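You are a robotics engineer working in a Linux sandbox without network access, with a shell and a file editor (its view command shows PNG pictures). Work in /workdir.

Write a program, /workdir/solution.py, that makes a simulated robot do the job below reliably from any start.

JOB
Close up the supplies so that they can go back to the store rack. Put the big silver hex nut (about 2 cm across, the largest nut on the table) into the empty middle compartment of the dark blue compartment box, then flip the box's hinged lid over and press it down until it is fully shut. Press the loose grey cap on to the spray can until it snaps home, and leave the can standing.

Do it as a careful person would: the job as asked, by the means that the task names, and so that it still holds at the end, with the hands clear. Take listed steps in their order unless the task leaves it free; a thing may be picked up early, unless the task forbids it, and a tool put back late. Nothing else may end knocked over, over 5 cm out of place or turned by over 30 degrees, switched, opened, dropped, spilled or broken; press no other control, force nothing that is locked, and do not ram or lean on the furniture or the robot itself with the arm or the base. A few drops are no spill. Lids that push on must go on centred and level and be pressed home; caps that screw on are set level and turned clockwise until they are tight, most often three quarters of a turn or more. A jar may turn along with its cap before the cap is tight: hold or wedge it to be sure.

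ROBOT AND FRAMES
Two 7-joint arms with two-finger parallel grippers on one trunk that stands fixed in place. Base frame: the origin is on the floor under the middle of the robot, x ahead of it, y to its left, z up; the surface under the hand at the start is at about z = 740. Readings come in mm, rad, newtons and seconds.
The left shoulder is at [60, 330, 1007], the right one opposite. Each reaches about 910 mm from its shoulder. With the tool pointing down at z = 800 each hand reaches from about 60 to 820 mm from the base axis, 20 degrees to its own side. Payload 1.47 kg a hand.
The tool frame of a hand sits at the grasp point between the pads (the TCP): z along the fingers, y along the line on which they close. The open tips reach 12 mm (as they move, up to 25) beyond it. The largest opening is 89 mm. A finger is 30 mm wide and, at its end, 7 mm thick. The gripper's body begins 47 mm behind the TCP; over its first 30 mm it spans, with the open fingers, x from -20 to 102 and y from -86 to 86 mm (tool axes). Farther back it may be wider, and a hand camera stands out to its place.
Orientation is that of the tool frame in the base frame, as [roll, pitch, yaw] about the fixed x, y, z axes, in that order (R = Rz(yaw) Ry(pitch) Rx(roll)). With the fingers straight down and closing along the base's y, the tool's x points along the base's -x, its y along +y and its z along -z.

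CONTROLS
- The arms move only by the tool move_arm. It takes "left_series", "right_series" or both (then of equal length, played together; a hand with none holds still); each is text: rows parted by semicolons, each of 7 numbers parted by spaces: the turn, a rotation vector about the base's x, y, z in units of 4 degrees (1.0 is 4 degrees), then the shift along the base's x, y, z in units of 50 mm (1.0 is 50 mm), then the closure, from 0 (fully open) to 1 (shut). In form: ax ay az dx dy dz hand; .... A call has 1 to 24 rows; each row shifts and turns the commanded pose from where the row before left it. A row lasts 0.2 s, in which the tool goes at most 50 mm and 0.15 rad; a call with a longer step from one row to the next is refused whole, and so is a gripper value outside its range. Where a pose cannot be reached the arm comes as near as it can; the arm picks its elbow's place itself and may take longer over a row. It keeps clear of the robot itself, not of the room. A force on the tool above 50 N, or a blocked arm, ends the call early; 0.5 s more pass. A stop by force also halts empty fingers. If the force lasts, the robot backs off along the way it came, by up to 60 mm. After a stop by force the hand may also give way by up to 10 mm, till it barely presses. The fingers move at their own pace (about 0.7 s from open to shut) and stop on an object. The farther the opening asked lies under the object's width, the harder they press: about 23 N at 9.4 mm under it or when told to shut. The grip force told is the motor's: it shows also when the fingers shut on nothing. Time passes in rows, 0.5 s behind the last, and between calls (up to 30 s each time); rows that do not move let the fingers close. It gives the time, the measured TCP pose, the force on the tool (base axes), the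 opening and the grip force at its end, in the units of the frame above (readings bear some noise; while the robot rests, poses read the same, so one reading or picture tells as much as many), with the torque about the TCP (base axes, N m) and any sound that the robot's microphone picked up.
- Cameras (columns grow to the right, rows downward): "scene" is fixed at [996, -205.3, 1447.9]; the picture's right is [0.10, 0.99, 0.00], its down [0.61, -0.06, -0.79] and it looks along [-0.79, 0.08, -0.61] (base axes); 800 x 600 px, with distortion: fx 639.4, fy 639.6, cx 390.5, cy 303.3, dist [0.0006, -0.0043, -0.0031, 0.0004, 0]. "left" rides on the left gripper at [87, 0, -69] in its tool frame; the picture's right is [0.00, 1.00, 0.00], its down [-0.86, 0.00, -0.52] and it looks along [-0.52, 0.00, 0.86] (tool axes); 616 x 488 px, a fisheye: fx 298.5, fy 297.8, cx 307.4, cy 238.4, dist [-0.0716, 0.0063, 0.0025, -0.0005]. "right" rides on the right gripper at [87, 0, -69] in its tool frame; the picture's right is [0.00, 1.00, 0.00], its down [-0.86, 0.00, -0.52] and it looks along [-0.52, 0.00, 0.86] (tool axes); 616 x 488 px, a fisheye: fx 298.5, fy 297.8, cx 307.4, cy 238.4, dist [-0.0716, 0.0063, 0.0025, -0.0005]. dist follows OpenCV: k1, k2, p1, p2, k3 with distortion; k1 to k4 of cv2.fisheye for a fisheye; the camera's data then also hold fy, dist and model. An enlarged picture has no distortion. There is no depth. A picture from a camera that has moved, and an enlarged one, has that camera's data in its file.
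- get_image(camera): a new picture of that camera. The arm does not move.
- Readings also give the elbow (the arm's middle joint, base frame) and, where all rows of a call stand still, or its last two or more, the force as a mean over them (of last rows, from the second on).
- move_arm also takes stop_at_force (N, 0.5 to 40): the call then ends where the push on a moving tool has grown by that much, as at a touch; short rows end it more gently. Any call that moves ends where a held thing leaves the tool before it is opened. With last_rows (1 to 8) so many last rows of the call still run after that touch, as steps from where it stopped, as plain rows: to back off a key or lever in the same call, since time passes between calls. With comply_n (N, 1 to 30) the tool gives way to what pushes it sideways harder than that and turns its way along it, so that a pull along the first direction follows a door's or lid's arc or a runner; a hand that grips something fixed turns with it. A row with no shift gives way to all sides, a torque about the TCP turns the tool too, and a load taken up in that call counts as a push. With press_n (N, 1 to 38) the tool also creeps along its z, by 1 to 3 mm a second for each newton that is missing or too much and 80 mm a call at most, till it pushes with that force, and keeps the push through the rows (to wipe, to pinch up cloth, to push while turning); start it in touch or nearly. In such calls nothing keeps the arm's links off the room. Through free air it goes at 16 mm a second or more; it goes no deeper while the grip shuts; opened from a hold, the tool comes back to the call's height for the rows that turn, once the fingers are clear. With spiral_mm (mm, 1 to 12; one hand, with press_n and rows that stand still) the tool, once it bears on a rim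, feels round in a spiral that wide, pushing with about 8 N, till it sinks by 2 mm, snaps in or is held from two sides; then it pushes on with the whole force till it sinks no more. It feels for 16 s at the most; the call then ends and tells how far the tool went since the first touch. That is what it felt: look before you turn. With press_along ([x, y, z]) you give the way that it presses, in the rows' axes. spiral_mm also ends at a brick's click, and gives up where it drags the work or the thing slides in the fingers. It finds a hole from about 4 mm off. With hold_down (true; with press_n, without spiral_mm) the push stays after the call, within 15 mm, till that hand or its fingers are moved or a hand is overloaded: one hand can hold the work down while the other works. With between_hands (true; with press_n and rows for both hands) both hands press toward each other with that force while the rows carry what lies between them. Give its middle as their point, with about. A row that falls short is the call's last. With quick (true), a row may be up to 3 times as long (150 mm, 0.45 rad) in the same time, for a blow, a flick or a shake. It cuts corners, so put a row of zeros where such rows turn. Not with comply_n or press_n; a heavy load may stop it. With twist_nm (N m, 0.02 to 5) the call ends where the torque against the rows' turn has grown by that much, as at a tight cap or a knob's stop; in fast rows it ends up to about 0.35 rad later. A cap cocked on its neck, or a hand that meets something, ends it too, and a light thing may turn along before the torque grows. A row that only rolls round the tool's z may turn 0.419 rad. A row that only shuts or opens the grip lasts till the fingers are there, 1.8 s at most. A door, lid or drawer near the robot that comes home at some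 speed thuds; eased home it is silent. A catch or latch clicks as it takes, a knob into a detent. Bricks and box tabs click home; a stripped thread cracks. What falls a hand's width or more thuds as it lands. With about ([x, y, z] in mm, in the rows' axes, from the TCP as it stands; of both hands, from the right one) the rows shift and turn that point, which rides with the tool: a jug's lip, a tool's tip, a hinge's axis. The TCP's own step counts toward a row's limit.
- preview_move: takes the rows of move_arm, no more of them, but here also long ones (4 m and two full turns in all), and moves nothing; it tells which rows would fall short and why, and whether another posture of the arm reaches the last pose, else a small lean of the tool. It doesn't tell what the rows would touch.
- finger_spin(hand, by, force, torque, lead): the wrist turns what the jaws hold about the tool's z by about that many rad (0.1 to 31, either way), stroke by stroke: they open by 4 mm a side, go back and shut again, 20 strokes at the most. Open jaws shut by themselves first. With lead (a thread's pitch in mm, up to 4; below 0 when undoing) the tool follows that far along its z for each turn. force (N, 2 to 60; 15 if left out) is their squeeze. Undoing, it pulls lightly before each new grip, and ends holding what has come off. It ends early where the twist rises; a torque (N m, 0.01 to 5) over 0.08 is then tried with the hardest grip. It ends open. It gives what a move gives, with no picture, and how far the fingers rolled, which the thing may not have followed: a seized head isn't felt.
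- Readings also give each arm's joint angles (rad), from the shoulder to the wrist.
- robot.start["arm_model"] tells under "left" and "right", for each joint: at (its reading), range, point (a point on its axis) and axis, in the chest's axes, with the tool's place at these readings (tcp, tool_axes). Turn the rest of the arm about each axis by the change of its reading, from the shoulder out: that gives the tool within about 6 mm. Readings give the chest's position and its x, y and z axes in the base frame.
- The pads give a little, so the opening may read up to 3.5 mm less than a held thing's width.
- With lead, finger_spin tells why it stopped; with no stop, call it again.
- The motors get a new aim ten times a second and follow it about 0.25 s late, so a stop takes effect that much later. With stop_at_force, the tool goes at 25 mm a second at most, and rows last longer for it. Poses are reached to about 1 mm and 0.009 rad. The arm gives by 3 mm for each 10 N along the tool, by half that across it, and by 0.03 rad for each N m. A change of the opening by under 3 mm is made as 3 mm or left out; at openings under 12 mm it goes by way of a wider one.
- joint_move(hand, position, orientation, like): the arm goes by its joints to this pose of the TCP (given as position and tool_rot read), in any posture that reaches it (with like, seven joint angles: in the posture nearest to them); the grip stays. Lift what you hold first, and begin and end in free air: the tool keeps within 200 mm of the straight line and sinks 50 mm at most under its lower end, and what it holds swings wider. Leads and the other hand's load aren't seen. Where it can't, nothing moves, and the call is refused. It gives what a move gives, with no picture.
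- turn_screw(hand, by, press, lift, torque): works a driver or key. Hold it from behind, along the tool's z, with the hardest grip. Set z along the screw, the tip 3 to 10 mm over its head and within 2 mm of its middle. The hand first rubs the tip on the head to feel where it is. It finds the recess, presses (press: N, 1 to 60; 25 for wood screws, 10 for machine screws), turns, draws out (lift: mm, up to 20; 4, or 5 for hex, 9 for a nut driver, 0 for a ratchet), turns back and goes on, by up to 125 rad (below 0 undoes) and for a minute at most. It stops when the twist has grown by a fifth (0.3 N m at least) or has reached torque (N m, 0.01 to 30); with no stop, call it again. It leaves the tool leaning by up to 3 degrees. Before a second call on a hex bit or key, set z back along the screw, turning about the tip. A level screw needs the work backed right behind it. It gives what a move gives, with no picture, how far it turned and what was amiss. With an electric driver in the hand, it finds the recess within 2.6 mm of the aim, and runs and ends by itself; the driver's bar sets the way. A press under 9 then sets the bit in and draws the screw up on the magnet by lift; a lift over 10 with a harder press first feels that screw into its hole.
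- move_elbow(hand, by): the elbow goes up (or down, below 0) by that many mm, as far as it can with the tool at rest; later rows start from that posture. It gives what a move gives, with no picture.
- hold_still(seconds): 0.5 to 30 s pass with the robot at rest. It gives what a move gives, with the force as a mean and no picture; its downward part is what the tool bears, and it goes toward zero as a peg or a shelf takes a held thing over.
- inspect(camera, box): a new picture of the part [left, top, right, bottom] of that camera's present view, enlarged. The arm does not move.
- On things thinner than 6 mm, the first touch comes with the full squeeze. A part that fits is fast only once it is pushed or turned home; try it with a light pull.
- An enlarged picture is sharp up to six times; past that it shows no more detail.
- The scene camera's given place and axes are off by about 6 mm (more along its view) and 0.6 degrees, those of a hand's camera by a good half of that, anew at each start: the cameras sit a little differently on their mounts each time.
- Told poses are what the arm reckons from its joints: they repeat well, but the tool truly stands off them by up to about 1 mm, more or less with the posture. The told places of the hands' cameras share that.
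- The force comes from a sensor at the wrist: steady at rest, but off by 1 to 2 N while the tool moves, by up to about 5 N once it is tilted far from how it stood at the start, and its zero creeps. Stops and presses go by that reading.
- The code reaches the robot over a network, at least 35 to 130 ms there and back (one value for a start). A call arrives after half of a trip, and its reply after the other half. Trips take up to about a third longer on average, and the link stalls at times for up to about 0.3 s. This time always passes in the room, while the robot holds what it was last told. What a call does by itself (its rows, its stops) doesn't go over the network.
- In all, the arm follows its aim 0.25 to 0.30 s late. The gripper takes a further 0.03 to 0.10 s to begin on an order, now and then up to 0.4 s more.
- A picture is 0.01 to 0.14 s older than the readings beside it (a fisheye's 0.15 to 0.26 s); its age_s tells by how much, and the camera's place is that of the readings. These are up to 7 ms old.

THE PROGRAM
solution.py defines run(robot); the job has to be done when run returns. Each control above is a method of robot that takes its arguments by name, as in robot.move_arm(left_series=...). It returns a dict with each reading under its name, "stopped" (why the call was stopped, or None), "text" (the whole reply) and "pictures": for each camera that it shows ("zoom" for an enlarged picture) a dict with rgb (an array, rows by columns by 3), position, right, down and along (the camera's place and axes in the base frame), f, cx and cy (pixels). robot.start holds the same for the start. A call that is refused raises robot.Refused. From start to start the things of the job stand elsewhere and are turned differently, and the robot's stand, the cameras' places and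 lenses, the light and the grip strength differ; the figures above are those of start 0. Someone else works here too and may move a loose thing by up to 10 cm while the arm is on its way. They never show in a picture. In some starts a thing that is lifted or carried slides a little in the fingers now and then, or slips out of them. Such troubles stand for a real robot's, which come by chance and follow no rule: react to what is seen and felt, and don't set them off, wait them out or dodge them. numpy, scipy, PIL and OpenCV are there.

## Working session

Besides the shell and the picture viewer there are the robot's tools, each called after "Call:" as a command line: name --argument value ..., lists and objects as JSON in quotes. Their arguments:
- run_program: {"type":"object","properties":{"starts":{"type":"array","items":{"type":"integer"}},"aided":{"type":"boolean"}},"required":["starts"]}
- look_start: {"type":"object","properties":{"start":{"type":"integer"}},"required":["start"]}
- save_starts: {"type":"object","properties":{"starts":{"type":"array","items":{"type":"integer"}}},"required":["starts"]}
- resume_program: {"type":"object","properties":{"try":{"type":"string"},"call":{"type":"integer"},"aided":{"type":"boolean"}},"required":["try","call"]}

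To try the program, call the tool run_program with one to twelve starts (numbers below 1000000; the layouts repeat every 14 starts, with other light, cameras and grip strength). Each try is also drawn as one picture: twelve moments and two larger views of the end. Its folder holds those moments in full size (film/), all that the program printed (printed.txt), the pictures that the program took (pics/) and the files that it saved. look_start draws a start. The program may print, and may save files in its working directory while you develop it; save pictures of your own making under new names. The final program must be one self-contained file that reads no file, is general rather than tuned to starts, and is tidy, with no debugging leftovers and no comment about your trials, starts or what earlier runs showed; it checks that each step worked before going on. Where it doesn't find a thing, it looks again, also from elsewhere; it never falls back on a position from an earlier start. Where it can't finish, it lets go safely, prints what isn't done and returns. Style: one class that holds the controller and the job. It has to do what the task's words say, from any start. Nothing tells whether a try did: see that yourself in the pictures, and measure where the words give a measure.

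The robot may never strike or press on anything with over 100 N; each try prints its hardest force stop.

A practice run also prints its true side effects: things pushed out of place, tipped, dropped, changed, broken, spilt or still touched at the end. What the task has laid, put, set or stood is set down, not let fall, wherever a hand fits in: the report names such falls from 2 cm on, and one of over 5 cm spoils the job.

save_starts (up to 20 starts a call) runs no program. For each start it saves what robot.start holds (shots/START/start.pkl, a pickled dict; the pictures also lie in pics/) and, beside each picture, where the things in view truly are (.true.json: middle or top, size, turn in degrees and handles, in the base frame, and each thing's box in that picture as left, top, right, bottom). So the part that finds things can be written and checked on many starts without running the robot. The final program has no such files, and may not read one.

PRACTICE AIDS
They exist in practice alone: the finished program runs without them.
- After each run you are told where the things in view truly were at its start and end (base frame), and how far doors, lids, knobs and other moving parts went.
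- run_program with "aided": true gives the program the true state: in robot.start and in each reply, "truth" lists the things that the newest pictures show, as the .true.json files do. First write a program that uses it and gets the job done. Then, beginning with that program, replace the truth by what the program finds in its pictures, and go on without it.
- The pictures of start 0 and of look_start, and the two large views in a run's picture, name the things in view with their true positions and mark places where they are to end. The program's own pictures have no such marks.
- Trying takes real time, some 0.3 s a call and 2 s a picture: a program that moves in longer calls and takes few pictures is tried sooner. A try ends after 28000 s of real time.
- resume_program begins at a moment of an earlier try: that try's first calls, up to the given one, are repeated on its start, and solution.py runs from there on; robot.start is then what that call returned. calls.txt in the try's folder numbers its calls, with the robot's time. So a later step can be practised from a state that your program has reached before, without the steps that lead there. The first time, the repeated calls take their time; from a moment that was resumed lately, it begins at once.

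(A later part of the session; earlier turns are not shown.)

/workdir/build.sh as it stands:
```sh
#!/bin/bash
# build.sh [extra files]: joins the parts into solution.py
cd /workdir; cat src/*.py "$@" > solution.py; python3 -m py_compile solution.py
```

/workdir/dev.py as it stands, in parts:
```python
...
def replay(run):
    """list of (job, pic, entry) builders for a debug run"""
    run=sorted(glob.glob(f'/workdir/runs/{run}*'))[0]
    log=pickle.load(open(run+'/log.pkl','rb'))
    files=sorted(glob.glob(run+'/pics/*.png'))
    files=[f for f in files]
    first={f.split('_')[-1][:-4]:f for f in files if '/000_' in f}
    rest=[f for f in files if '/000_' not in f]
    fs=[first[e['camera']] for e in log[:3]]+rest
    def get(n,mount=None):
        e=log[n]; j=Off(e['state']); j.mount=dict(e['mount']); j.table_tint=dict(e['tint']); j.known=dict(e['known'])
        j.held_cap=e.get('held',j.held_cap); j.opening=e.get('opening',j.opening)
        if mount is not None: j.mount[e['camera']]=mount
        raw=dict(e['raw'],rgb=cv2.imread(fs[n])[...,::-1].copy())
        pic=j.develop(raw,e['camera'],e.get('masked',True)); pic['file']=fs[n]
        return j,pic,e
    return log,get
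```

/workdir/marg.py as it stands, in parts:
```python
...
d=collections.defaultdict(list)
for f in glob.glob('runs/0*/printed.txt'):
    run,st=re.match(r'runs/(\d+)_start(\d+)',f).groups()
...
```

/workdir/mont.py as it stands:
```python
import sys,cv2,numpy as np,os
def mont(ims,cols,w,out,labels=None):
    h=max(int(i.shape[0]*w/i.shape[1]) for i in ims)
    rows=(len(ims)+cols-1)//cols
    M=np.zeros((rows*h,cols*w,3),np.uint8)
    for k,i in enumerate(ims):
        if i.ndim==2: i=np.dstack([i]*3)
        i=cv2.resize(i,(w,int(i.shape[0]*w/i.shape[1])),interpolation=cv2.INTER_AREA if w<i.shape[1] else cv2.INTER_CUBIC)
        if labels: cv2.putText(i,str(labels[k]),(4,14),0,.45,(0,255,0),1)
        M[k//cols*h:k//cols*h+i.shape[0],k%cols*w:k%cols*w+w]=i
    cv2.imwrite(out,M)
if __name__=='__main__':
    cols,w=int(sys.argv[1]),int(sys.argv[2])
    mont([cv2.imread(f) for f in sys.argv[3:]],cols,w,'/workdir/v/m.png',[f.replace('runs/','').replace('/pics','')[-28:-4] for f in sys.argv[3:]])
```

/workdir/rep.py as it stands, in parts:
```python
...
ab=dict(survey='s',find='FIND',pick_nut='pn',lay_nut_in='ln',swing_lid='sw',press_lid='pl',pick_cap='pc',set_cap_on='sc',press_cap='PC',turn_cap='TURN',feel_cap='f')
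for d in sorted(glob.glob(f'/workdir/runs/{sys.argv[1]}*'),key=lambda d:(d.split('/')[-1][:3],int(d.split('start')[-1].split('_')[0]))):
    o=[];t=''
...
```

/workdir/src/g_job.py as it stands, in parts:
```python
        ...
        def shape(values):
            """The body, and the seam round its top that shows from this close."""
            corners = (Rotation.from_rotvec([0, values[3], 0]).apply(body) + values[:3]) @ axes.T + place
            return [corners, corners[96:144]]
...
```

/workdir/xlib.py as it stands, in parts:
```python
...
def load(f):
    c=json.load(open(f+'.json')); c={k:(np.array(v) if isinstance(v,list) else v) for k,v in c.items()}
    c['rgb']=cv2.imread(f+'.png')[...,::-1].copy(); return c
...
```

Call:
run_program --starts '[100,101,102,103,104,105,106,107,108,109,110,111]'

```text
start 100: the program ran to its end; ended at 170 s after 138 calls; force stops 0; side effects: none; picture: runs/020_start100/film.png
truly, at the start (base frame, mm): nut middle [494.0, -217.0, 744.0], turned -3.0 degrees; parts organiser top [335.0, -331.0, 743.0], turned 131.0 degrees; organiser lid middle [373.0, -298.0, 818.0], turned to 91.2 degrees (shut 0.0, open 92.0); spray can middle [306.0, 152.0, 829.0], turned -120.0 degrees; terminal block middle [395.0, -341.0, 751.0], turned -137.0 degrees; terminal block middle [376.0, -353.0, 750.0], turned 134.0 degrees; terminal block middle [376.0, -377.0, 750.0], turned 146.0 degrees; terminal block middle [357.0, -370.0, 748.0], turned 124.0 degrees; parts organiser middle [335.0, -331.0, 753.0], turned 131.0 degrees; terminal block middle [349.0, -399.0, 750.0], turned 159.0 degrees; terminal block middle [330.0, -275.0, 750.0], turned 131.0 degrees; terminal block middle [305.0, -295.0,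 750.0], turned 110.0 degrees; terminal block middle [306.0, -277.0, 750.0], turned 109.0 degrees; plastic offcut middle [538.0, -329.0, 746.0], turned 151.0 degrees; terminal block middle [283.0, -321.0, 750.0], turned 141.0 degrees; terminal block middle [282.0, -296.0, 750.0], turned 128.0 degrees
truly, at the end (base frame, mm): parts organiser top [336.0, -331.0, 743.0], turned 131.0 degrees; organiser lid middle [336.0, -332.0, 768.0], turned to -0.0 degrees (shut 0.0, open 92.0); spray can middle [306.0, 152.0, 829.0], turned -120.0 degrees; lid middle [306.0, 152.0, 913.0], turned -120.0 degrees; parts organiser middle [336.0, -331.0, 753.0], turned 131.0 degrees; rotary tool switch middle [555.0, 552.0, 786.0], slid to 0.0 (shut 0.0, open 8.0); wire offcut middle [532.0, 460.0, 741.0], turned -36.0 degrees; sanding drum middle [562.0, 453.0, 761.0], turned to 0.0 degrees (shut 0.0, open 360.0); wire offcut middle [537.0, -469.0, 741.0], turned -8.0 degrees; rotary tool middle [555.0, 548.0, 761.0], turned -86.0 degrees; marker pen middle [550.0, 345.0, 749.0], turned -20.0 degrees; plastic offcut middle [538.0, -329.0, 746.0], turned 151.0 degrees; wire offcut middle [562.0, -500.0, 741.0], turned -32.0 degrees; sensor mount plate middle [575.0, -410.0, 746.0], turned -96.0 degrees
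truly, parts that move: organiser lid turns from 0 (shut) to 92 (open) degrees: 91.2 at the start, -0 to 91.2 on the way, -0 at the end; glue gun switch slides from 0 (shut) to 8 (open) mm: 0 at the start, 0 to 0 on the way, 0 at the end; glue gun trigger slides from 0 (shut) to 8 (open) mm: -0 at the start, -0 to -0 on the way, -0 at the end; sanding drum turns from 0 (shut) to 360 (open) degrees: 0 at the start, 0 to 0 on the way, 0 at the end; rotary tool switch slides from 0 (shut) to 8 (open) mm: 0 at the start, 0 to 0 on the way, 0 at the end; tape lock slides from 0 (shut) to 6 (open) mm: 0 at the start, 0 to 0 on the way, 0 at the end

start 101: the program ran to its end; ended at 172 s after 132 calls; force stops 0; side effects: none; picture: runs/020_start101/film.png
truly, at the start (base frame, mm): nut middle [484.0, 161.0, 744.0], turned 17.0 degrees; parts organiser top [438.0, -467.0, 743.0], turned -130.0 degrees; organiser lid middle [399.0, -435.0, 818.0], turned to 91.8 degrees (shut 0.0, open 92.0); spray can middle [501.0, -30.0, 829.0], turned -65.0 degrees; terminal block middle [455.0, -435.0, 748.0], turned -131.0 degrees; terminal block middle [476.0, -425.0, 750.0], turned -120.0 degrees; terminal block middle [381.0, -482.0, 750.0], turned -139.0 degrees; terminal block middle [481.0, -444.0, 750.0], turned -132.0 degrees; parts organiser middle [438.0, -467.0, 753.0], turned -130.0 degrees; terminal block middle [387.0, -502.0, 750.0], turned -143.0 degrees; terminal block middle [504.0, -443.0, 750.0], turned -105.0 degrees; terminal block middle [411.0, -500.0, 750.0], turned -151.0 degrees; plastic offcut middle [538.0, -379.0, 746.0], turned 151.0 degrees; glue gun switch middle [602.0, -235.0, 773.0], slid to 0.0 (shut 0.0, open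 8.0); terminal block middle [413.0, -518.0, 750.0], turned -137.0 degrees; terminal block middle [434.0, -521.0, 750.0], turned -120.0 degrees
truly, at the end (base frame, mm): parts organiser top [439.0, -467.0, 743.0], turned -130.0 degrees; organiser lid middle [439.0, -468.0, 768.0], turned to -0.0 degrees (shut 0.0, open 92.0); spray can middle [501.0, -30.0, 829.0], turned -65.0 degrees; parts organiser middle [439.0, -467.0, 753.0], turned -130.0 degrees; rotary tool switch middle [555.0, 502.0, 786.0], slid to 0.0 (shut 0.0, open 8.0); rotary tool middle [555.0, 498.0, 761.0], turned -86.0 degrees; sanding drum middle [562.0, 403.0, 761.0], turned to 0.0 degrees (shut 0.0, open 360.0); plastic offcut middle [538.0, -379.0, 746.0], turned 151.0 degrees; wire offcut middle [537.0, -519.0, 741.0], turned -8.0 degrees; sensor mount plate middle [575.0, -460.0, 746.0], turned -96.0 degrees
truly, parts that move: organiser lid turns from 0 (shut) to 92 (open) degrees: 91.8 at the start, -0 to 91.8 on the way, -0 at the end; glue gun switch slides from 0 (shut) to 8 (open) mm: 0 at the start, 0 to 0 on the way, 0 at the end; sanding drum turns from 0 (shut) to 360 (open) degrees: 0 at the start, 0 to 0 on the way, 0 at the end; tape lock slides from 0 (shut) to 6 (open) mm: 0 at the start, 0 to 0 on the way, 0 at the end; glue gun trigger slides from 0 (shut) to 8 (open) mm: -0 at the start, -0 to -0 on the way, -0 at the end; rotary tool switch slides from 0 (shut) to 8 (open) mm: 0 at the start, 0 to 0 on the way, 0 at the end

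start 102: the program ran to its end; ended at 181 s after 150 calls; force stops 0; side effects: none; picture: runs/020_start102/film.png
truly, at the start (base frame, mm): nut middle [486.0, -93.0, 744.0], turned 117.0 degrees; parts organiser top [392.0, -127.0, 743.0], turned 93.0 degrees; organiser lid middle [442.0, -124.0, 818.0], turned to 91.8 degrees (shut 0.0, open 92.0); spray can middle [291.0, 325.0, 829.0], turned 44.0 degrees; terminal block middle [376.0, -173.0, 750.0], turned 91.0 degrees; terminal block middle [358.0, -86.0, 750.0], turned 103.0 degrees; parts organiser middle [392.0, -127.0, 753.0], turned 93.0 degrees; terminal block middle [389.0, -84.0, 750.0], turned 72.0 degrees; terminal block middle [401.0, -163.0, 748.0], turned 92.0 degrees; terminal block middle [393.0, -184.0, 750.0], turned 103.0 degrees; terminal block middle [360.0, -190.0, 750.0], turned 118.0 degrees; terminal block middle [375.0, -73.0, 750.0], turned 86.0 degrees; terminal block middle [405.0, -66.0, 750.0], turned 81.0 degrees; terminal block middle [423.0, -77.0, 750.0], turned 84.0 degrees; terminal block middle [421.0, -186.0, 748.0], turned 64.0 degrees; lid middle [430.0, 280.0, 766.0], turned -90.0 degrees
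truly, at the end (base frame, mm): parts organiser top [393.0, -126.0, 743.0], turned 93.0 degrees; organiser lid middle [392.0, -126.0, 768.0], turned to -0.0 degrees (shut 0.0, open 92.0); spray can middle [291.0, 325.0, 829.0], turned 44.0 degrees; lid middle [291.0, 325.0, 913.0], turned -90.0 degrees; wire offcut middle [532.0, 460.0, 741.0], turned -36.0 degrees; sanding drum middle [562.0, 453.0, 761.0], turned to 0.0 degrees (shut 0.0, open 360.0); wire offcut middle [537.0, -469.0, 741.0], turned -8.0 degrees; rotary tool middle [555.0, 548.0, 761.0], turned -86.0 degrees; marker pen middle [550.0, 345.0, 749.0], turned -20.0 degrees; plastic offcut middle [538.0, -329.0, 746.0], turned 151.0 degrees; wire offcut middle [562.0, -500.0, 741.0], turned -32.0 degrees; sensor mount plate middle [575.0, -410.0, 746.0], turned -96.0 degrees
truly, parts that move: organiser lid turns from 0 (shut) to 92 (open) degrees: 91.8 at the start, -0 to 91.8 on the way, -0 at the end; glue gun switch slides from 0 (shut) to 8 (open) mm: 0 at the start, 0 to 0 on the way, 0 at the end; glue gun trigger slides from 0 (shut) to 8 (open) mm: -0 at the start, -0 to -0 on the way, -0 at the end; sanding drum turns from 0 (shut) to 360 (open) degrees: 0 at the start, 0 to 0 on the way, 0 at the end; tape lock slides from 0 (shut) to 6 (open) mm: 0 at the start, 0 to 0 on the way, 0 at the end; rotary tool switch slides from 0 (shut) to 8 (open) mm: 0 at the start, 0 to 0 on the way, 0 at the end

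start 103: the program ran to its end; ended at 175 s after 135 calls; force stops 0; side effects: none; picture: runs/020_start103/film.png
truly, at the start (base frame, mm): nut middle [370.0, -179.0, 744.0], turned 124.0 degrees; parts organiser top [430.0, -91.0, 743.0], turned -164.0 degrees; organiser lid middle [416.0, -43.0, 818.0], turned to 91.8 degrees (shut 0.0, open 92.0); spray can middle [555.0, 115.0, 829.0], turned 126.0 degrees; lid middle [480.0, 230.0, 766.0], turned -90.0 degrees; terminal block middle [381.0, -119.0, 750.0], turned -171.0 degrees; terminal block middle [397.0, -133.0, 750.0], turned -154.0 degrees; terminal block middle [389.0, -103.0, 750.0], turned 174.0 degrees; terminal block middle [368.0, -91.0, 750.0], turned -177.0 degrees; terminal block middle [375.0, -71.0, 750.0], turned -173.0 degrees; parts organiser middle [430.0, -91.0, 753.0], turned -164.0 degrees; terminal block middle [463.0, -74.0, 748.0], turned -165.0 degrees; terminal block middle [478.0, -97.0, 750.0], turned -167.0 degrees; terminal block middle [485.0, -78.0, 750.0], turned -155.0 degrees; terminal block middle [498.0, -109.0, 750.0], turned -140.0 degrees; terminal block middle [481.0, -50.0, 748.0], turned 166.0 degrees
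truly, at the end (base frame, mm): parts organiser top [431.0, -90.0, 743.0], turned -164.0 degrees; organiser lid middle [431.0, -91.0, 768.0], turned to -0.0 degrees (shut 0.0, open 92.0); spray can middle [555.0, 115.0, 829.0], turned 126.0 degrees; rotary tool switch middle [605.0, 502.0, 786.0], slid to 0.0 (shut 0.0, open 8.0)
truly, parts that move: organiser lid turns from 0 (shut) to 92 (open) degrees: 91.8 at the start, -0 to 91.8 on the way, -0 at the end; glue gun switch slides from 0 (shut) to 8 (open) mm: 0 at the start, 0 to 0 on the way, 0 at the end; rotary tool switch slides from 0 (shut) to 8 (open) mm: 0 at the start, 0 to 0 on the way, 0 at the end; tape lock slides from 0 (shut) to 6 (open) mm: 0 at the start, 0 to 0 on the way, 0 at the end; sanding drum turns from 0 (shut) to 360 (open) degrees: 0 at the start, 0 to 0 on the way, 0 at the end

start 104: the program ran to its end; ended at 174 s after 130 calls; force stops 0; side effects: none; picture: runs/020_start104/film.png
truly, at the start (base frame, mm): nut middle [328.0, 115.0, 744.0], turned -151.0 degrees; parts organiser top [450.0, -273.0, 743.0], turned -89.0 degrees; organiser lid middle [400.0, -274.0, 818.0], turned to 91.8 degrees (shut 0.0, open 92.0); spray can middle [500.0, 35.0, 829.0], turned 167.0 degrees; terminal block middle [417.0, -322.0, 750.0], turned -98.0 degrees; terminal block middle [423.0, -214.0, 748.0], turned -118.0 degrees; terminal block middle [442.0, -237.0, 748.0], turned -90.0 degrees; parts organiser middle [450.0, -273.0, 753.0], turned -89.0 degrees; terminal block middle [451.0, -216.0, 750.0], turned -79.0 degrees; terminal block middle [451.0, -316.0, 750.0], turned -110.0 degrees; terminal block middle [435.0, -333.0, 750.0], turned -101.0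 degrees; terminal block middle [467.0, -228.0, 750.0], turned -91.0 degrees; terminal block middle [465.0, -327.0, 750.0], turned -96.0 degrees; terminal block middle [482.0, -316.0, 750.0], turned -79.0 degrees; terminal block middle [484.0, -212.0, 750.0], turned -64.0 degrees; lid middle [480.0, 230.0, 766.0], turned -90.0 degrees
truly, at the end (base frame, mm): parts organiser top [451.0, -273.0, 743.0], turned -89.0 degrees; organiser lid middle [452.0, -273.0, 768.0], turned to -0.0 degrees (shut 0.0, open 92.0); spray can middle [500.0, 35.0, 829.0], turned 168.0 degrees; parts organiser middle [451.0, -273.0, 753.0], turned -89.0 degrees; rotary tool switch middle [605.0, 502.0, 786.0], slid to 0.0 (shut 0.0, open 8.0)
truly, parts that move: organiser lid turns from 0 (shut) to 92 (open) degrees: 91.8 at the start, -0 to 91.8 on the way, -0 at the end; rotary tool switch slides from 0 (shut) to 8 (open) mm: 0 at the start, 0 to 0 on the way, 0 at the end; sanding drum turns from 0 (shut) to 360 (open) degrees: 0 at the start, 0 to 0 on the way, 0 at the end; glue gun switch slides from 0 (shut) to 8 (open) mm: 0 at the start, 0 to 0 on the way, 0 at the end; glue gun trigger slides from 0 (shut) to 8 (open) mm: -0 at the start, -0 to -0 on the way, -0 at the end; tape lock slides from 0 (shut) to 6 (open) mm: 0 at the start, 0 to 0 on the way, 0 at the end

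start 105: the program ran to its end; ended at 237 s after 173 calls; force stops 0; side effects: none; picture: runs/020_start105/film.png
truly, at the start (base frame, mm): nut middle [256.0, -60.0, 744.0], turned -57.0 degrees; parts organiser top [346.0, -70.0, 743.0], turned 124.0 degrees; organiser lid middle [388.0, -42.0, 818.0], turned to 91.8 degrees (shut 0.0, open 92.0); spray can middle [396.0, 80.0, 829.0], turned 173.0 degrees; lid middle [380.0, 230.0, 766.0], turned -90.0 degrees; marker pen middle [500.0, 295.0, 749.0], turned -20.0 degrees; wire offcut middle [548.0, 230.0, 741.0], turned 128.0 degrees; plastic offcut middle [545.0, 336.0, 746.0], turned 84.0 degrees; terminal block middle [350.0, -140.0, 750.0], turned 148.0 degrees; sanding drum middle [512.0, 403.0, 761.0], turned to 0.0 degrees (shut 0.0, open 360.0); terminal block middle [356.0, -118.0, 750.0], turned 121.0 degrees; terminal block middle [376.0, -118.0, 750.0], turned 133.0 degrees; terminal block middle [372.0, -96.0, 748.0], turned 123.0 degrees; terminal block middle [401.0, -106.0, 748.0], turned 94.0 degrees; terminal block middle [348.0, -11.0, 750.0], turned 115.0 degrees; wire offcut middle [482.0, 410.0, 741.0], turned -36.0 degrees
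truly, at the end (base frame, mm): parts organiser top [347.0, -70.0, 743.0], turned 124.0 degrees; organiser lid middle [346.0, -70.0, 768.0], turned to -0.0 degrees (shut 0.0, open 92.0); spray can middle [396.0, 80.0, 829.0], turned 173.0 degrees; rotary tool switch middle [505.0, 502.0, 786.0], slid to 0.0 (shut 0.0, open 8.0); sanding drum middle [512.0, 403.0, 761.0], turned to 0.0 degrees (shut 0.0, open 360.0); rotary tool middle [505.0, 498.0, 761.0], turned -86.0 degrees; wire offcut middle [482.0, 410.0, 741.0], turned -36.0 degrees; plastic offcut middle [488.0, -379.0, 746.0], turned 151.0 degrees; lid middle [396.0, 80.0, 913.0], turned -106.0 degrees; sensor mount plate middle [525.0, -460.0, 746.0], turned -96.0 degrees; marker pen middle [500.0, 295.0, 749.0], turned -20.0 degrees; plastic offcut middle [545.0, 336.0, 746.0], turned 84.0 degrees
truly, parts that move: organiser lid turns from 0 (shut) to 92 (open) degrees: 91.8 at the start, -0 to 91.8 on the way, -0 at the end; sanding drum turns from 0 (shut) to 360 (open) degrees: 0 at the start, 0 to 0 on the way, 0 at the end; rotary tool switch slides from 0 (shut) to 8 (open) mm: 0 at the start, 0 to 0 on the way, 0 at the end; tape lock slides from 0 (shut) to 6 (open) mm: 0 at the start, 0 to 0 on the way, 0 at the end; glue gun switch slides from 0 (shut) to 8 (open) mm: 0 at the start, 0 to 0 on the way, 0 at the end

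start 106: the program ran to its end; ended at 198 s after 163 calls; force stops 0; side effects: none; picture: runs/020_start106/film.png
truly, at the start (base frame, mm): nut middle [492.0, -67.0, 744.0], turned -79.0 degrees; parts organiser top [303.0, -441.0, 743.0], turned -85.0 degrees; organiser lid middle [253.0, -445.0, 818.0], turned to 91.8 degrees (shut 0.0, open 92.0); spray can middle [335.0, -109.0, 829.0], turned -145.0 degrees; terminal block middle [338.0, -482.0, 750.0], turned -75.0 degrees; terminal block middle [321.0, -494.0, 750.0], turned -92.0 degrees; terminal block middle [307.0, -484.0, 750.0], turned -106.0 degrees; terminal block middle [291.0, -502.0, 750.0], turned -98.0 degrees; parts organiser middle [303.0, -441.0, 753.0], turned -85.0 degrees; terminal block middle [318.0, -395.0, 750.0], turned -87.0 degrees; terminal block middle [333.0, -378.0, 750.0], turned -61.0 degrees; plastic offcut middle [538.0, -429.0, 746.0], turned 151.0 degrees; terminal block middle [273.0, -491.0, 750.0], turned -94.0 degrees; terminal block middle [293.0, -406.0, 748.0], turned -86.0 degrees; terminal block middle [300.0, -384.0, 750.0], turned -75.0 degrees; wire offcut middle [537.0, -569.0, 741.0], turned -8.0 degrees
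truly, at the end (base frame, mm): parts organiser top [304.0, -441.0, 743.0], turned -85.0 degrees; organiser lid middle [304.0, -441.0, 768.0], turned to -0.0 degrees (shut 0.0, open 92.0); spray can middle [335.0, -109.0, 829.0], turned -145.0 degrees; parts organiser middle [304.0, -441.0, 753.0], turned -85.0 degrees; lid middle [335.0, -109.0, 913.0], turned -120.0 degrees; rotary tool switch middle [555.0, 452.0, 786.0], slid to 0.0 (shut 0.0, open 8.0); rotary tool middle [555.0, 448.0, 761.0], turned -86.0 degrees; plastic offcut middle [538.0, -429.0, 746.0], turned 151.0 degrees; sanding drum middle [562.0, 353.0, 761.0], turned to 0.0 degrees (shut 0.0, open 360.0); wire offcut middle [537.0, -569.0, 741.0], turned -8.0 degrees
truly, parts that move: organiser lid turns from 0 (shut) to 92 (open) degrees: 91.8 at the start, -0 to 91.8 on the way, -0 at the end; glue gun switch slides from 0 (shut) to 8 (open) mm: 0 at the start, 0 to 0 on the way, 0 at the end; glue gun trigger slides from 0 (shut) to 8 (open) mm: -0 at the start, -0 to -0 on the way, -0 at the end; sanding drum turns from 0 (shut) to 360 (open) degrees: 0 at the start, 0 to 0 on the way, 0 at the end; rotary tool switch slides from 0 (shut) to 8 (open) mm: 0 at the start, 0 to 0 on the way, 0 at the end; tape lock slides from 0 (shut) to 6 (open) mm: 0 at the start, 0 to 0 on the way, 0 at the end

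start 107: the program ran to its end; ended at 168 s after 137 calls; force stops 0; side effects: none; picture: runs/020_start107/film.png
truly, at the start (base frame, mm): nut middle [393.0, -277.0, 744.0], turned 164.0 degrees; parts organiser top [358.0, -206.0, 743.0], turned -168.0 degrees; organiser lid middle [348.0, -157.0, 818.0], turned to 91.8 degrees (shut 0.0, open 92.0); spray can middle [457.0, 43.0, 829.0], turned -124.0 degrees; terminal block middle [406.0, -215.0, 750.0], turned -170.0 degrees; terminal block middle [425.0, -228.0, 750.0], turned -143.0 degrees; terminal block middle [322.0, -246.0, 750.0], turned -158.0 degrees; terminal block middle [414.0, -196.0, 750.0], turned -158.0 degrees; parts organiser middle [358.0, -206.0, 753.0], turned -168.0 degrees; terminal block middle [392.0, -192.0, 748.0], turned -169.0 degrees; terminal block middle [316.0, -215.0, 750.0], turned 171.0 degrees; terminal block middle [307.0, -231.0, 750.0], turned -175.0 degrees; terminal block middle [411.0, -168.0, 748.0], turned 163.0 degrees; lid middle [430.0, 180.0, 766.0], turned -90.0 degrees; terminal block middle [296.0, -202.0, 750.0], turned 179.0 degrees; terminal block middle [304.0, -183.0, 750.0], turned -177.0 degrees
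truly, at the end (base frame, mm): parts organiser top [360.0, -205.0, 743.0], turned -168.0 degrees; organiser lid middle [360.0, -206.0, 768.0], turned to -0.0 degrees (shut 0.0, open 92.0); spray can middle [457.0, 43.0, 829.0], turned -124.0 degrees; rotary tool switch middle [555.0, 452.0, 786.0], slid to 0.0 (shut 0.0, open 8.0); rotary tool middle [555.0, 448.0, 761.0], turned -86.0 degrees; parts organiser middle [360.0, -205.0, 753.0], turned -168.0 degrees; plastic offcut middle [538.0, -429.0, 746.0], turned 151.0 degrees; wire offcut middle [532.0, 360.0, 741.0], turned -36.0 degrees; sanding drum middle [562.0, 353.0, 761.0], turned to 0.0 degrees (shut 0.0, open 360.0); wire offcut middle [537.0, -569.0, 741.0], turned -8.0 degrees
truly, parts that move: organiser lid turns from 0 (shut) to 92 (open) degrees: 91.8 at the start, -0 to 91.8 on the way, -0 at the end; rotary tool switch slides from 0 (shut) to 8 (open) mm: 0 at the start, 0 to 0 on the way, 0 at the end; glue gun trigger slides from 0 (shut) to 8 (open) mm: -0 at the start, -0 to -0 on the way, -0 at the end; glue gun switch slides from 0 (shut) to 8 (open) mm: 0 at the start, 0 to 0 on the way, 0 at the end; tape hook slides from 0 (shut) to 58 (open) mm: -0 at the start, -0 to -0 on the way, -0 at the end; sanding drum turns from 0 (shut) to 360 (open) degrees: 0 at the start, 0 to 0 on the way, 0 at the end; tape lock slides from 0 (shut) to 6 (open) mm: 0 at the start, 0 to 0 on the way, 0 at the end

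start 108: the program ran to its end; ended at 193 s after 146 calls; force stops 0; side effects: none; picture: runs/020_start108/film.png
truly, at the start (base frame, mm): nut middle [334.0, -104.0, 744.0], turned 153.0 degrees; parts organiser top [352.0, -215.0, 743.0], turned 49.0 degrees; organiser lid middle [390.0, -248.0, 818.0], turned to 91.8 degrees (shut 0.0, open 92.0); spray can middle [330.0, 8.0, 829.0], turned 139.0 degrees; lid middle [380.0, 230.0, 766.0], turned -90.0 degrees; terminal block middle [332.0, -277.0, 748.0], turned 19.0 degrees; terminal block middle [313.0, -257.0, 750.0], turned 59.0 degrees; terminal block middle [334.0, -247.0, 748.0], turned 48.0 degrees; terminal block middle [308.0, -237.0, 750.0], turned 47.0 degrees; terminal block middle [357.0, -162.0, 750.0], turned 59.0 degrees; terminal block middle [378.0, -165.0, 750.0], turned 42.0 degrees; terminal block middle [285.0, -237.0, 750.0], turned 73.0 degrees; parts organiser middle [352.0, -215.0, 753.0], turned 49.0 degrees; terminal block middle [409.0, -202.0, 750.0], turned 40.0 degrees; terminal block middle [404.0, -181.0, 750.0], turned 36.0 degrees; terminal block middle [380.0, -183.0, 750.0], turned 28.0 degrees
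truly, at the end (base frame, mm): parts organiser top [353.0, -215.0, 743.0], turned 49.0 degrees; organiser lid middle [352.0, -214.0, 768.0], turned to -0.0 degrees (shut 0.0, open 92.0); spray can middle [330.0, 8.0, 829.0], turned 139.0 degrees; rotary tool switch middle [505.0, 502.0, 786.0], slid to 0.0 (shut 0.0, open 8.0); sanding drum middle [512.0, 403.0, 761.0], turned to 0.0 degrees (shut 0.0, open 360.0); rotary tool middle [505.0, 498.0, 761.0], turned -86.0 degrees; wire offcut middle [482.0, 410.0, 741.0], turned -36.0 degrees; plastic offcut middle [488.0, -379.0, 746.0], turned 151.0 degrees; wire offcut middle [487.0, -519.0, 741.0], turned -8.0 degrees; sensor mount plate middle [525.0, -460.0, 746.0], turned -96.0 degrees; parts organiser middle [353.0, -215.0, 753.0], turned 49.0 degrees; marker pen middle [500.0, 295.0, 749.0], turned -20.0 degrees; wire offcut middle [512.0, -550.0, 741.0], turned -32.0 degrees; plastic offcut middle [545.0, 336.0, 746.0], turned 84.0 degrees; wire offcut middle [484.0, -633.0, 741.0], turned 78.0 degrees
truly, parts that move: organiser lid turns from 0 (shut) to 92 (open) degrees: 91.8 at the start, -0 to 91.8 on the way, -0 at the end; rotary tool switch slides from 0 (shut) to 8 (open) mm: 0 at the start, 0 to 0 on the way, 0 at the end; sanding drum turns from 0 (shut) to 360 (open) degrees: 0 at the start, 0 to 0 on the way, 0 at the end; glue gun switch slides from 0 (shut) to 8 (open) mm: 0 at the start, 0 to 0 on the way, 0 at the end; tape lock slides from 0 (shut) to 6 (open) mm: 0 at the start, 0 to 0 on the way, 0 at the end

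start 109: the program ran to its end; ended at 179 s after 131 calls; force stops 0; side effects: none; picture: runs/020_start109/film.png
truly, at the start (base frame, mm): nut middle [317.0, 106.0, 744.0], turned -140.0 degrees; parts organiser top [390.0, -457.0, 743.0], turned 56.0 degrees; organiser lid middle [431.0, -486.0, 818.0], turned to 91.8 degrees (shut 0.0, open 92.0); spray can middle [430.0, 122.0, 829.0], turned -177.0 degrees; terminal block middle [445.0, -437.0, 750.0], turned 47.0 degrees; terminal block middle [438.0, -417.0, 750.0], turned 43.0 degrees; terminal block middle [414.0, -422.0, 750.0], turned 34.0 degrees; parts organiser middle [390.0, -457.0, 753.0], turned 56.0 degrees; terminal block middle [376.0, -491.0, 748.0], turned 54.0 degrees; terminal block middle [409.0, -404.0, 750.0], turned 49.0 degrees; terminal block middle [377.0, -521.0, 748.0], turned 26.0 degrees; terminal block middle [389.0, -403.0, 750.0], turned 66.0 degrees; terminal block middle [356.0, -503.0, 750.0], turned 65.0 degrees; terminal block middle [349.0, -484.0, 750.0], turned 53.0 degrees; terminal block middle [326.0, -487.0, 750.0], turned 80.0 degrees; plastic offcut middle [588.0, -379.0, 746.0], turned 151.0 degrees
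truly, at the end (base frame, mm): parts organiser top [392.0, -458.0, 743.0], turned 55.0 degrees; organiser lid middle [391.0, -458.0, 768.0], turned to -0.0 degrees (shut 0.0, open 92.0); spray can middle [430.0, 122.0, 829.0], turned -177.0 degrees; parts organiser middle [392.0, -458.0, 753.0], turned 55.0 degrees; lid middle [430.0, 122.0, 914.0], turned -105.0 degrees; rotary tool switch middle [605.0, 502.0, 786.0], slid to 0.0 (shut 0.0, open 8.0)
truly, parts that move: organiser lid turns from 0 (shut) to 92 (open) degrees: 91.8 at the start, -0 to 92 on the way, -0 at the end; rotary tool switch slides from 0 (shut) to 8 (open) mm: 0 at the start, 0 to 0 on the way, 0 at the end; sanding drum turns from 0 (shut) to 360 (open) degrees: 0 at the start, 0 to 0 on the way, 0 at the end; glue gun trigger slides from 0 (shut) to 8 (open) mm: -0 at the start, -0 to -0 on the way, -0 at the end

start 110: the program ran to its end; ended at 159 s after 122 calls; force stops 0; side effects: none; picture: runs/020_start110/film.png
truly, at the start (base frame, mm): nut middle [300.0, 85.0, 744.0], turned -4.0 degrees; parts organiser top [247.0, -213.0, 743.0], turned -107.0 degrees; organiser lid middle [199.0, -198.0, 818.0], turned to 91.9 degrees (shut 0.0, open 92.0); spray can middle [365.0, 329.0, 829.0], turned 50.0 degrees; lid middle [380.0, 230.0, 766.0], turned -90.0 degrees; terminal block middle [298.0, -163.0, 750.0], turned -94.0 degrees; terminal block middle [270.0, -177.0, 748.0], turned -108.0 degrees; terminal block middle [259.0, -153.0, 748.0], turned -87.0 degrees; terminal block middle [241.0, -167.0, 750.0], turned -98.0 degrees; terminal block middle [230.0, -146.0, 750.0], turned -121.0 degrees; parts organiser middle [247.0, -213.0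, 753.0], turned -107.0 degrees; terminal block middle [261.0, -260.0, 748.0], turned -78.0 degrees; terminal block middle [232.0, -254.0, 750.0], turned -128.0 degrees; terminal block middle [239.0, -267.0, 750.0], turned -52.0 degrees; terminal block middle [204.0, -244.0, 750.0], turned -103.0 degrees; terminal block middle [215.0, -266.0, 750.0], turned -113.0 degrees
truly, at the end (base frame, mm): parts organiser top [248.0, -215.0, 743.0], turned -107.0 degrees; organiser lid middle [248.0, -215.0, 768.0], turned to -0.0 degrees (shut 0.0, open 92.0); spray can middle [365.0, 328.0, 829.0], turned 50.0 degrees; lid middle [365.0, 328.0, 914.0], turned -72.0 degrees; rotary tool switch middle [505.0, 502.0, 786.0], slid to 0.0 (shut 0.0, open 8.0); sanding drum middle [512.0, 403.0, 761.0], turned to 0.0 degrees (shut 0.0, open 360.0); rotary tool middle [505.0, 498.0, 761.0], turned -86.0 degrees; wire offcut middle [482.0, 410.0, 741.0], turned -36.0 degrees; plastic offcut middle [488.0, -379.0, 746.0], turned 151.0 degrees; sensor mount plate middle [525.0, -460.0, 746.0], turned -96.0 degrees; parts organiser middle [248.0, -215.0, 753.0], turned -107.0 degrees; marker pen middle [500.0, 295.0, 749.0], turned -20.0 degrees; plastic offcut middle [545.0, 336.0, 746.0], turned 84.0 degrees
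truly, parts that move: organiser lid turns from 0 (shut) to 92 (open) degrees: 91.9 at the start, -0 to 91.9 on the way, -0 at the end; sanding drum turns from 0 (shut) to 360 (open) degrees: 0 at the start, 0 to 0 on the way, 0 at the end; glue gun switch slides from 0 (shut) to 8 (open) mm: 0 at the start, 0 to 0 on the way, 0 at the end; rotary tool switch slides from 0 (shut) to 8 (open) mm: 0 at the start, 0 to 0 on the way, 0 at the end

start 111: the program ran to its end; ended at 179 s after 127 calls; force stops 0; side effects: none; picture: runs/020_start111/film.png
truly, at the start (base frame, mm): nut middle [330.0, -6.0, 744.0], turned -2.0 degrees; parts organiser top [354.0, -341.0, 743.0], turned 171.0 degrees; organiser lid middle [362.0, -291.0, 818.0], turned to 91.8 degrees (shut 0.0, open 92.0); spray can middle [230.0, 148.0, 829.0], turned -169.0 degrees; terminal block middle [408.0, -386.0, 750.0], turned -165.0 degrees; terminal block middle [395.0, -367.0, 750.0], turned 168.0 degrees; terminal block middle [410.0, -352.0, 750.0], turned -180.0 degrees; terminal block middle [391.0, -340.0, 748.0], turned 170.0 degrees; parts organiser middle [354.0, -341.0, 753.0], turned 171.0 degrees; terminal block middle [306.0, -365.0, 750.0], turned -179.0 degrees; terminal block middle [417.0, -325.0, 748.0], turned 141.0 degrees; terminal block middle [312.0, -334.0, 750.0], turned 149.0 degrees; terminal block middle [298.0, -346.0, 750.0], turned 164.0 degrees; plastic offcut middle [488.0, -379.0, 746.0], turned 151.0 degrees; terminal block middle [298.0, -315.0, 750.0], turned 158.0 degrees; terminal block middle [312.0, -300.0, 750.0], turned 162.0 degrees
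truly, at the end (base frame, mm): parts organiser top [355.0, -341.0, 743.0], turned 171.0 degrees; organiser lid middle [355.0, -342.0, 768.0], turned to -0.0 degrees (shut 0.0, open 92.0); spray can middle [230.0, 148.0, 829.0], turned -169.0 degrees; lid middle [230.0, 148.0, 913.0], turned -120.0 degrees; parts organiser middle [355.0, -341.0, 753.0], turned 171.0 degrees; rotary tool switch middle [505.0, 502.0, 786.0], slid to 0.0 (shut 0.0, open 8.0); sanding drum middle [512.0, 403.0, 761.0], turned to 0.0 degrees (shut 0.0, open 360.0); rotary tool middle [505.0, 498.0, 761.0], turned -86.0 degrees; wire offcut middle [482.0, 410.0, 741.0], turned -36.0 degrees; plastic offcut middle [488.0, -379.0, 746.0], turned 151.0 degrees; wire offcut middle [487.0, -519.0, 741.0], turned -8.0 degrees; sensor mount plate middle [525.0, -460.0, 746.0], turned -96.0 degrees; marker pen middle [500.0, 295.0, 749.0], turned -20.0 degrees; wire offcut middle [512.0, -550.0, 741.0], turned -32.0 degrees; plastic offcut middle [545.0, 336.0, 746.0], turned 84.0 degrees; wire offcut middle [484.0, -633.0, 741.0], turned 78.0 degrees
truly, parts that move: organiser lid turns from 0 (shut) to 92 (open) degrees: 91.8 at the start, -0 to 91.8 on the way, -0 at the end; rotary tool switch slides from 0 (shut) to 8 (open) mm: 0 at the start, 0 to 0 on the way, 0 at the end; glue gun switch slides from 0 (shut) to 8 (open) mm: 0 at the start, 0 to 0 on the way, 0 at the end; sanding drum turns from 0 (shut) to 360 (open) degrees: 0 at the start, 0 to 0 on the way, 0 at the end; glue gun trigger slides from 0 (shut) to 8 (open) mm: -0 at the start, -0 to -0 on the way, -0 at the end; tape lock slides from 0 (shut) to 6 (open) mm: 0 at the start, 0 to 0 on the way, 0 at the end
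```

```bash
cd /workdir && cat > chk.py <<'E'
import sys,glob,json,cv2,numpy as np
from mont import mont
ims=[];lab=[]
for d in sorted(glob.glob(f'runs/{sys.argv[1]}*')):
    fs=sorted(glob.glob(d+'/pics/*.png')); z=[f for f in fs if 'zoom' in f]
    F=[json.load(open(f[:-4]+'.json'))['f'] for f in z]
    k=max(i for i,f in enumerate(F) if f>1450)
    st=d.split('start')[-1]
    print(st,'searches',[f.split('/')[-1][:3] for f in fs if 'scene' in f][1:],'printed',repr(open(d+'/printed.txt').read()[:200]),len(z),k)
    end=cv2.imread(sorted(glob.glob(d+'/film/*.png'))[-1])
    h,w=end.shape[:2]
    ims+=[cv2.imread(z[k+1]),cv2.imread(z[-1])]; lab+=[st+' box',st+' cap']
mont([cv2.resize(i,(250,250),interpolation=cv2.INTER_AREA) for i in ims],6,250,'v/m.png',lab)
E
python3 chk.py 020
```

```text
100 searches ['019'] printed '' 23 6
101 searches ['014'] printed '' 24 8
102 searches ['011', '042'] printed '' 29 13
103 searches ['011'] printed '' 26 12
104 searches ['014'] printed '' 24 8
105 searches ['015', '049'] printed '' 35 19
106 searches ['011'] printed '' 35 11
107 searches ['007'] printed '' 27 13
108 searches ['011'] printed '' 25 11
109 searches ['011'] printed '' 25 9
110 searches ['007'] printed '' 24 8
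111 searches ['011'] printed '' 24 8
```

View /workdir/v/m.png

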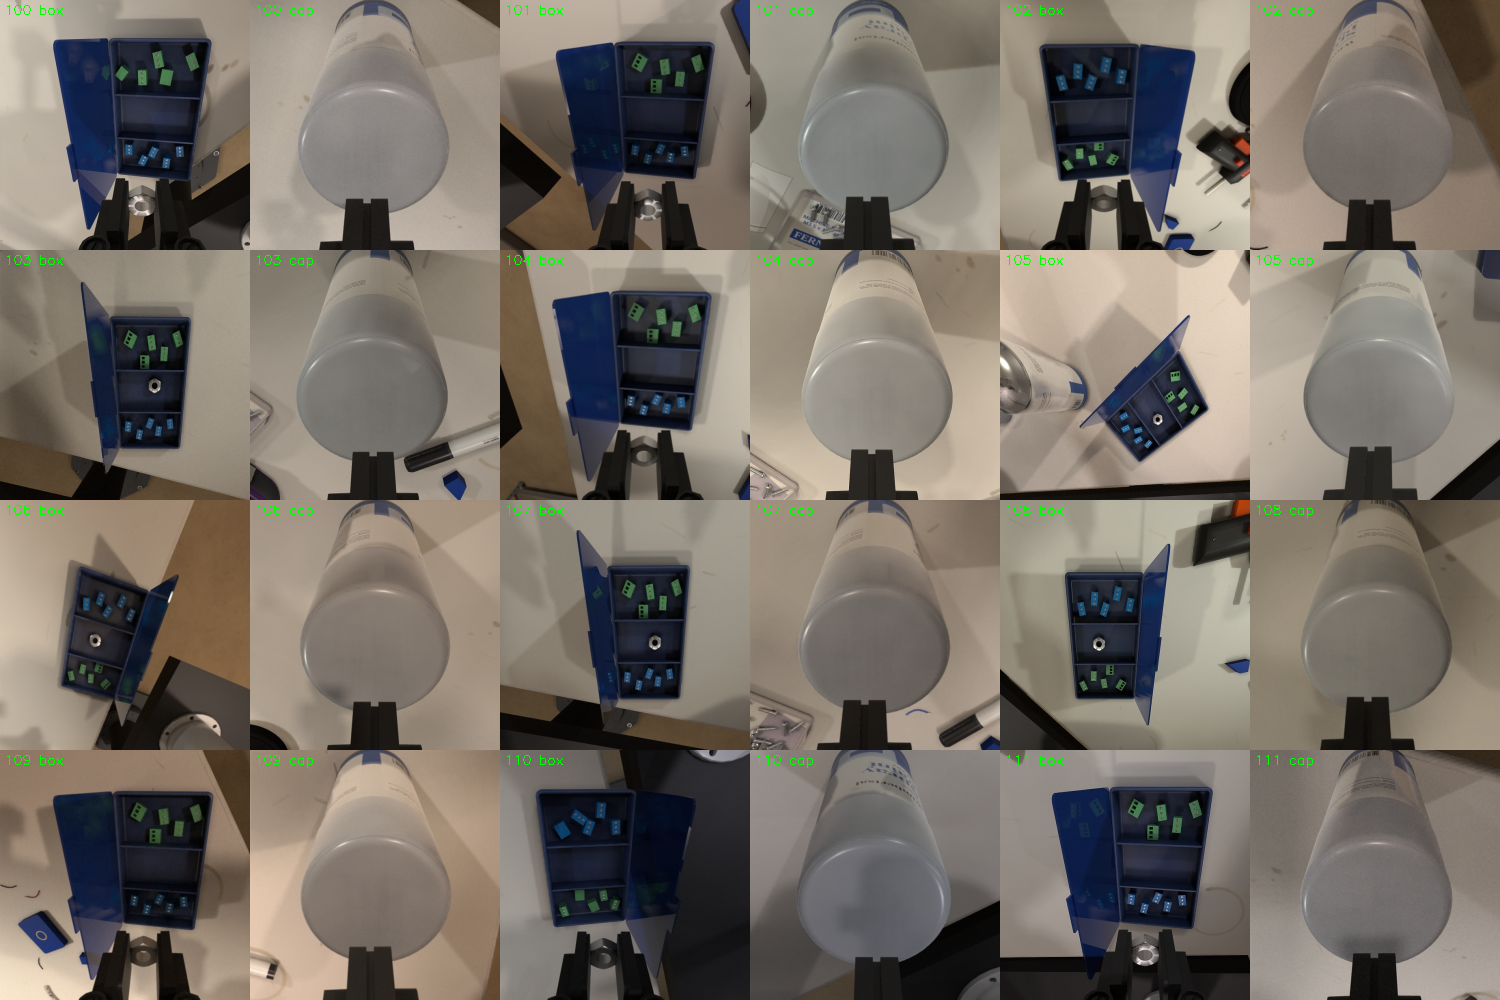

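View /workdir/runs/020_start105/film.png

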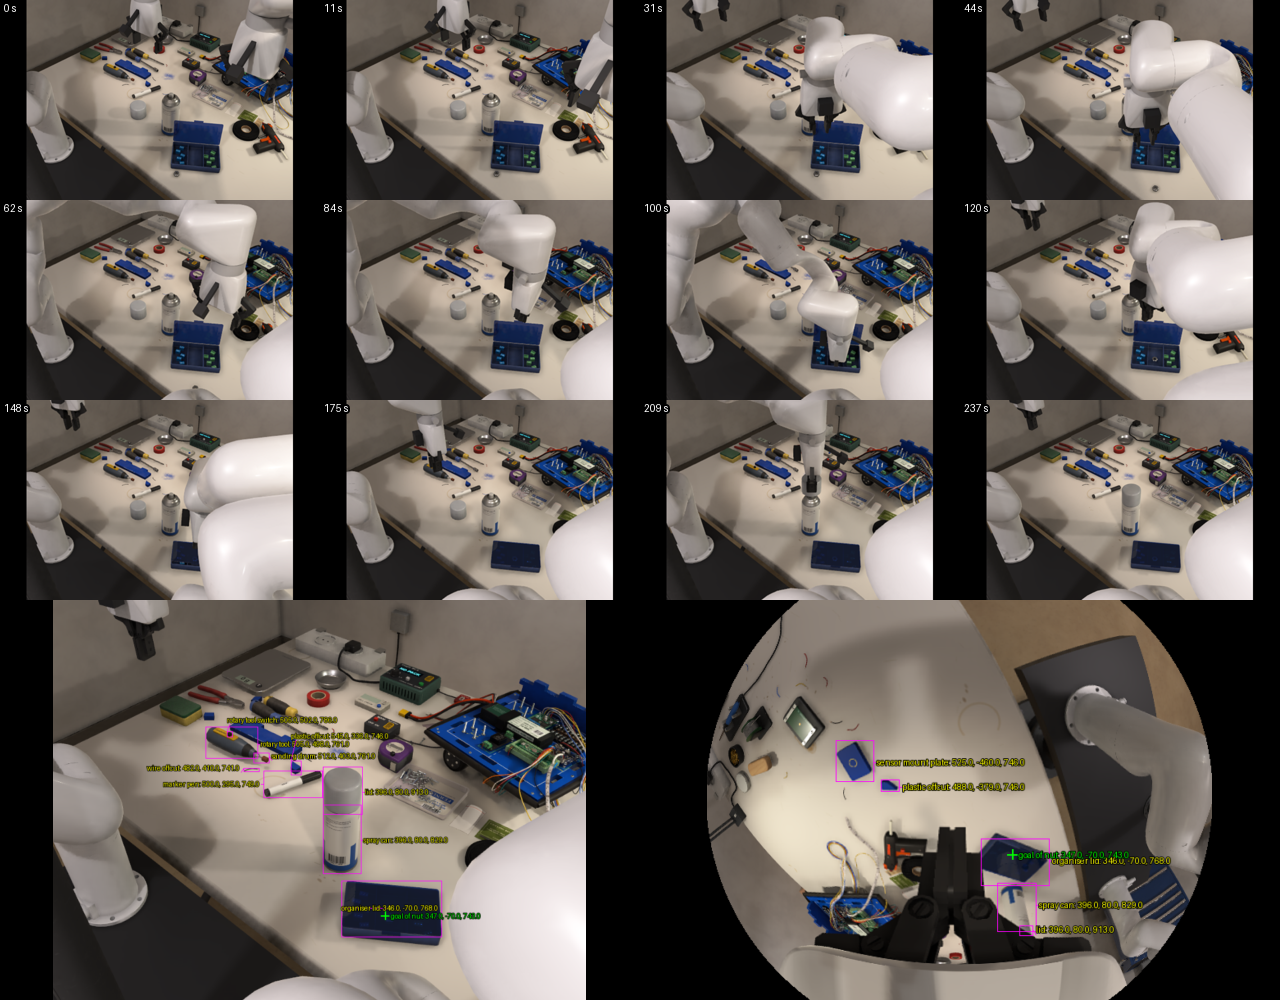

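```bash
cd /workdir && python3 - <<'E'
import glob,cv2
from mont import mont
ims=[];lab=[]
def Z(st): return sorted(glob.glob(f'runs/020_start{st}/pics/*zoom*.png'))
for st,k in ((100,6),(101,8),(102,13),(104,8),(109,9),(110,8),(111,8)):
    ims.append(cv2.imread(Z(st)[k+5])); lab.append(f'{st} prestroke')
for st,r in ((102,range(6,11)),(106,range(17,35))):
    for i in r: ims.append(cv2.imread(Z(st)[i])); lab.append(f'{st} '+Z(st)[i].split('/')[-1][:3])
mont([cv2.resize(i,(190,190),interpolation=cv2.INTER_AREA) for i in ims],8,190,'v/m.png',lab)
E
```

```text
(no output)
```

View /workdir/v/m.png

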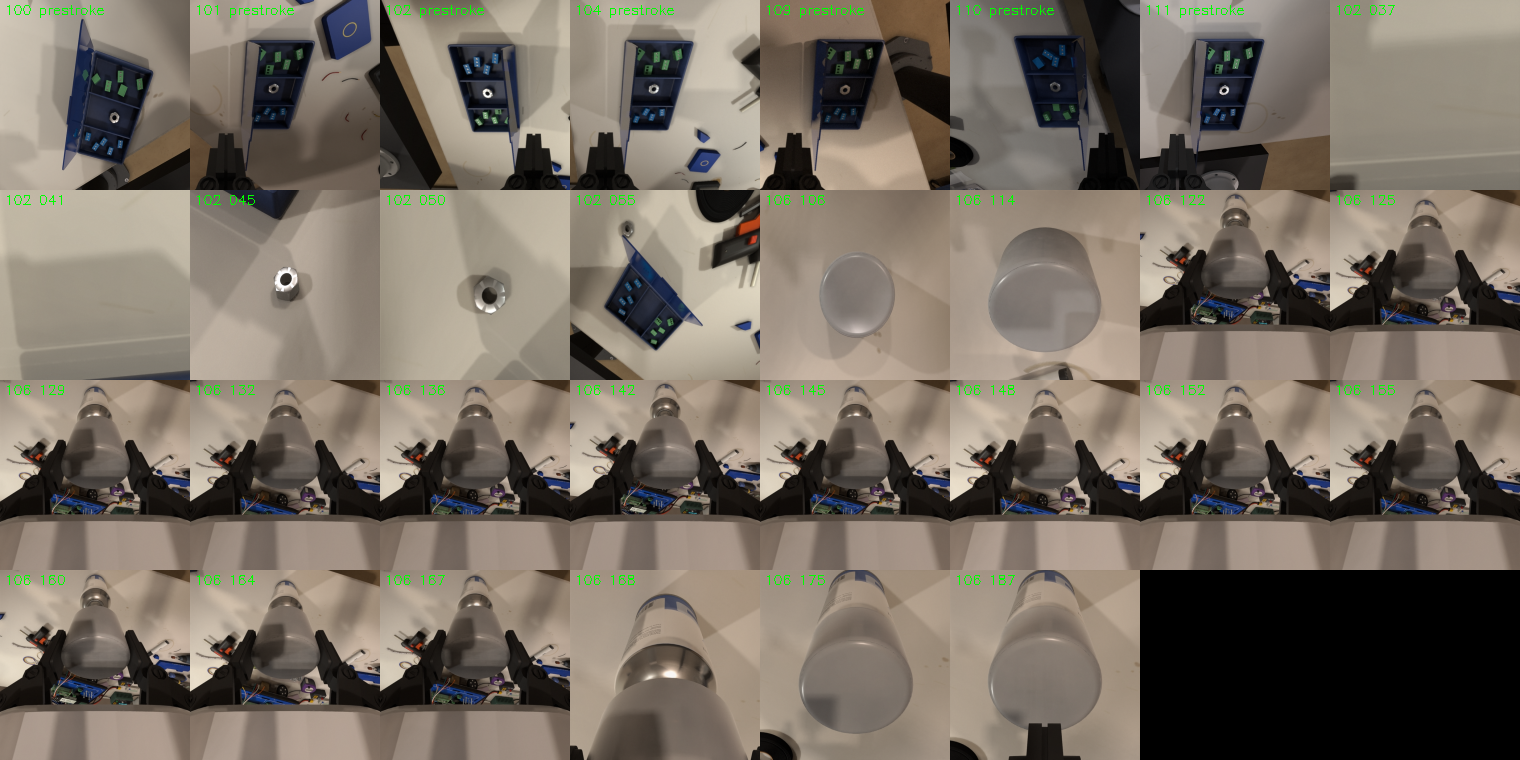

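```bash
cd /workdir && cp solution.py solution_v1.py && python3 - <<'E'
import json,glob,numpy as np
np.set_printoptions(precision=3,suppress=True)
for f in sorted(glob.glob('runs/020_start106/pics/*zoom*.json'))[19:32]:
    j=json.load(open(f)); print(f[-13:-10],np.array(j['position']),np.array(j['along']),np.array(j['right']))
E
./build.sh dbg.py
```

```text
122 [ 248.8 -131.2 1074.5] [ 0.502  0.137 -0.854] [-0.258  0.966  0.003]
125 [ 253.2 -129.7 1047. ] [ 0.46   0.126 -0.879] [-0.257  0.966  0.004]
129 [ 248.3 -130.5 1043.2] [ 0.499  0.139 -0.856] [-0.259  0.966  0.006]
132 [ 252.9 -129.1 1047.4] [ 0.46   0.126 -0.879] [-0.258  0.966  0.004]
136 [ 249.  -130.5 1042.1] [ 0.495  0.133 -0.859] [-0.259  0.966 -0.001]
142 [ 249.3 -131.  1074.7] [ 0.503  0.139 -0.853] [-0.26   0.966  0.004]
145 [ 248.3 -131.2 1041.7] [ 0.503  0.139 -0.853] [-0.26   0.966  0.004]
148 [ 253.1 -129.9 1046.7] [ 0.46   0.127 -0.878] [-0.258  0.966  0.004]
152 [ 249.1 -130.7 1042.7] [ 0.498  0.135 -0.857] [-0.26   0.966  0.002]
155 [ 253.2 -130.2 1046.9] [ 0.46   0.128 -0.879] [-0.258  0.966  0.005]
160 [ 249.6 -130.9 1075.2] [ 0.498  0.136 -0.856] [-0.26   0.966  0.002]
164 [ 253.5 -130.  1046.8] [ 0.457  0.124 -0.881] [-0.259  0.966  0.002]
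167 [ 248.5 -131.5 1042.4] [ 0.504  0.139 -0.852] [-0.26   0.966  0.004]
```

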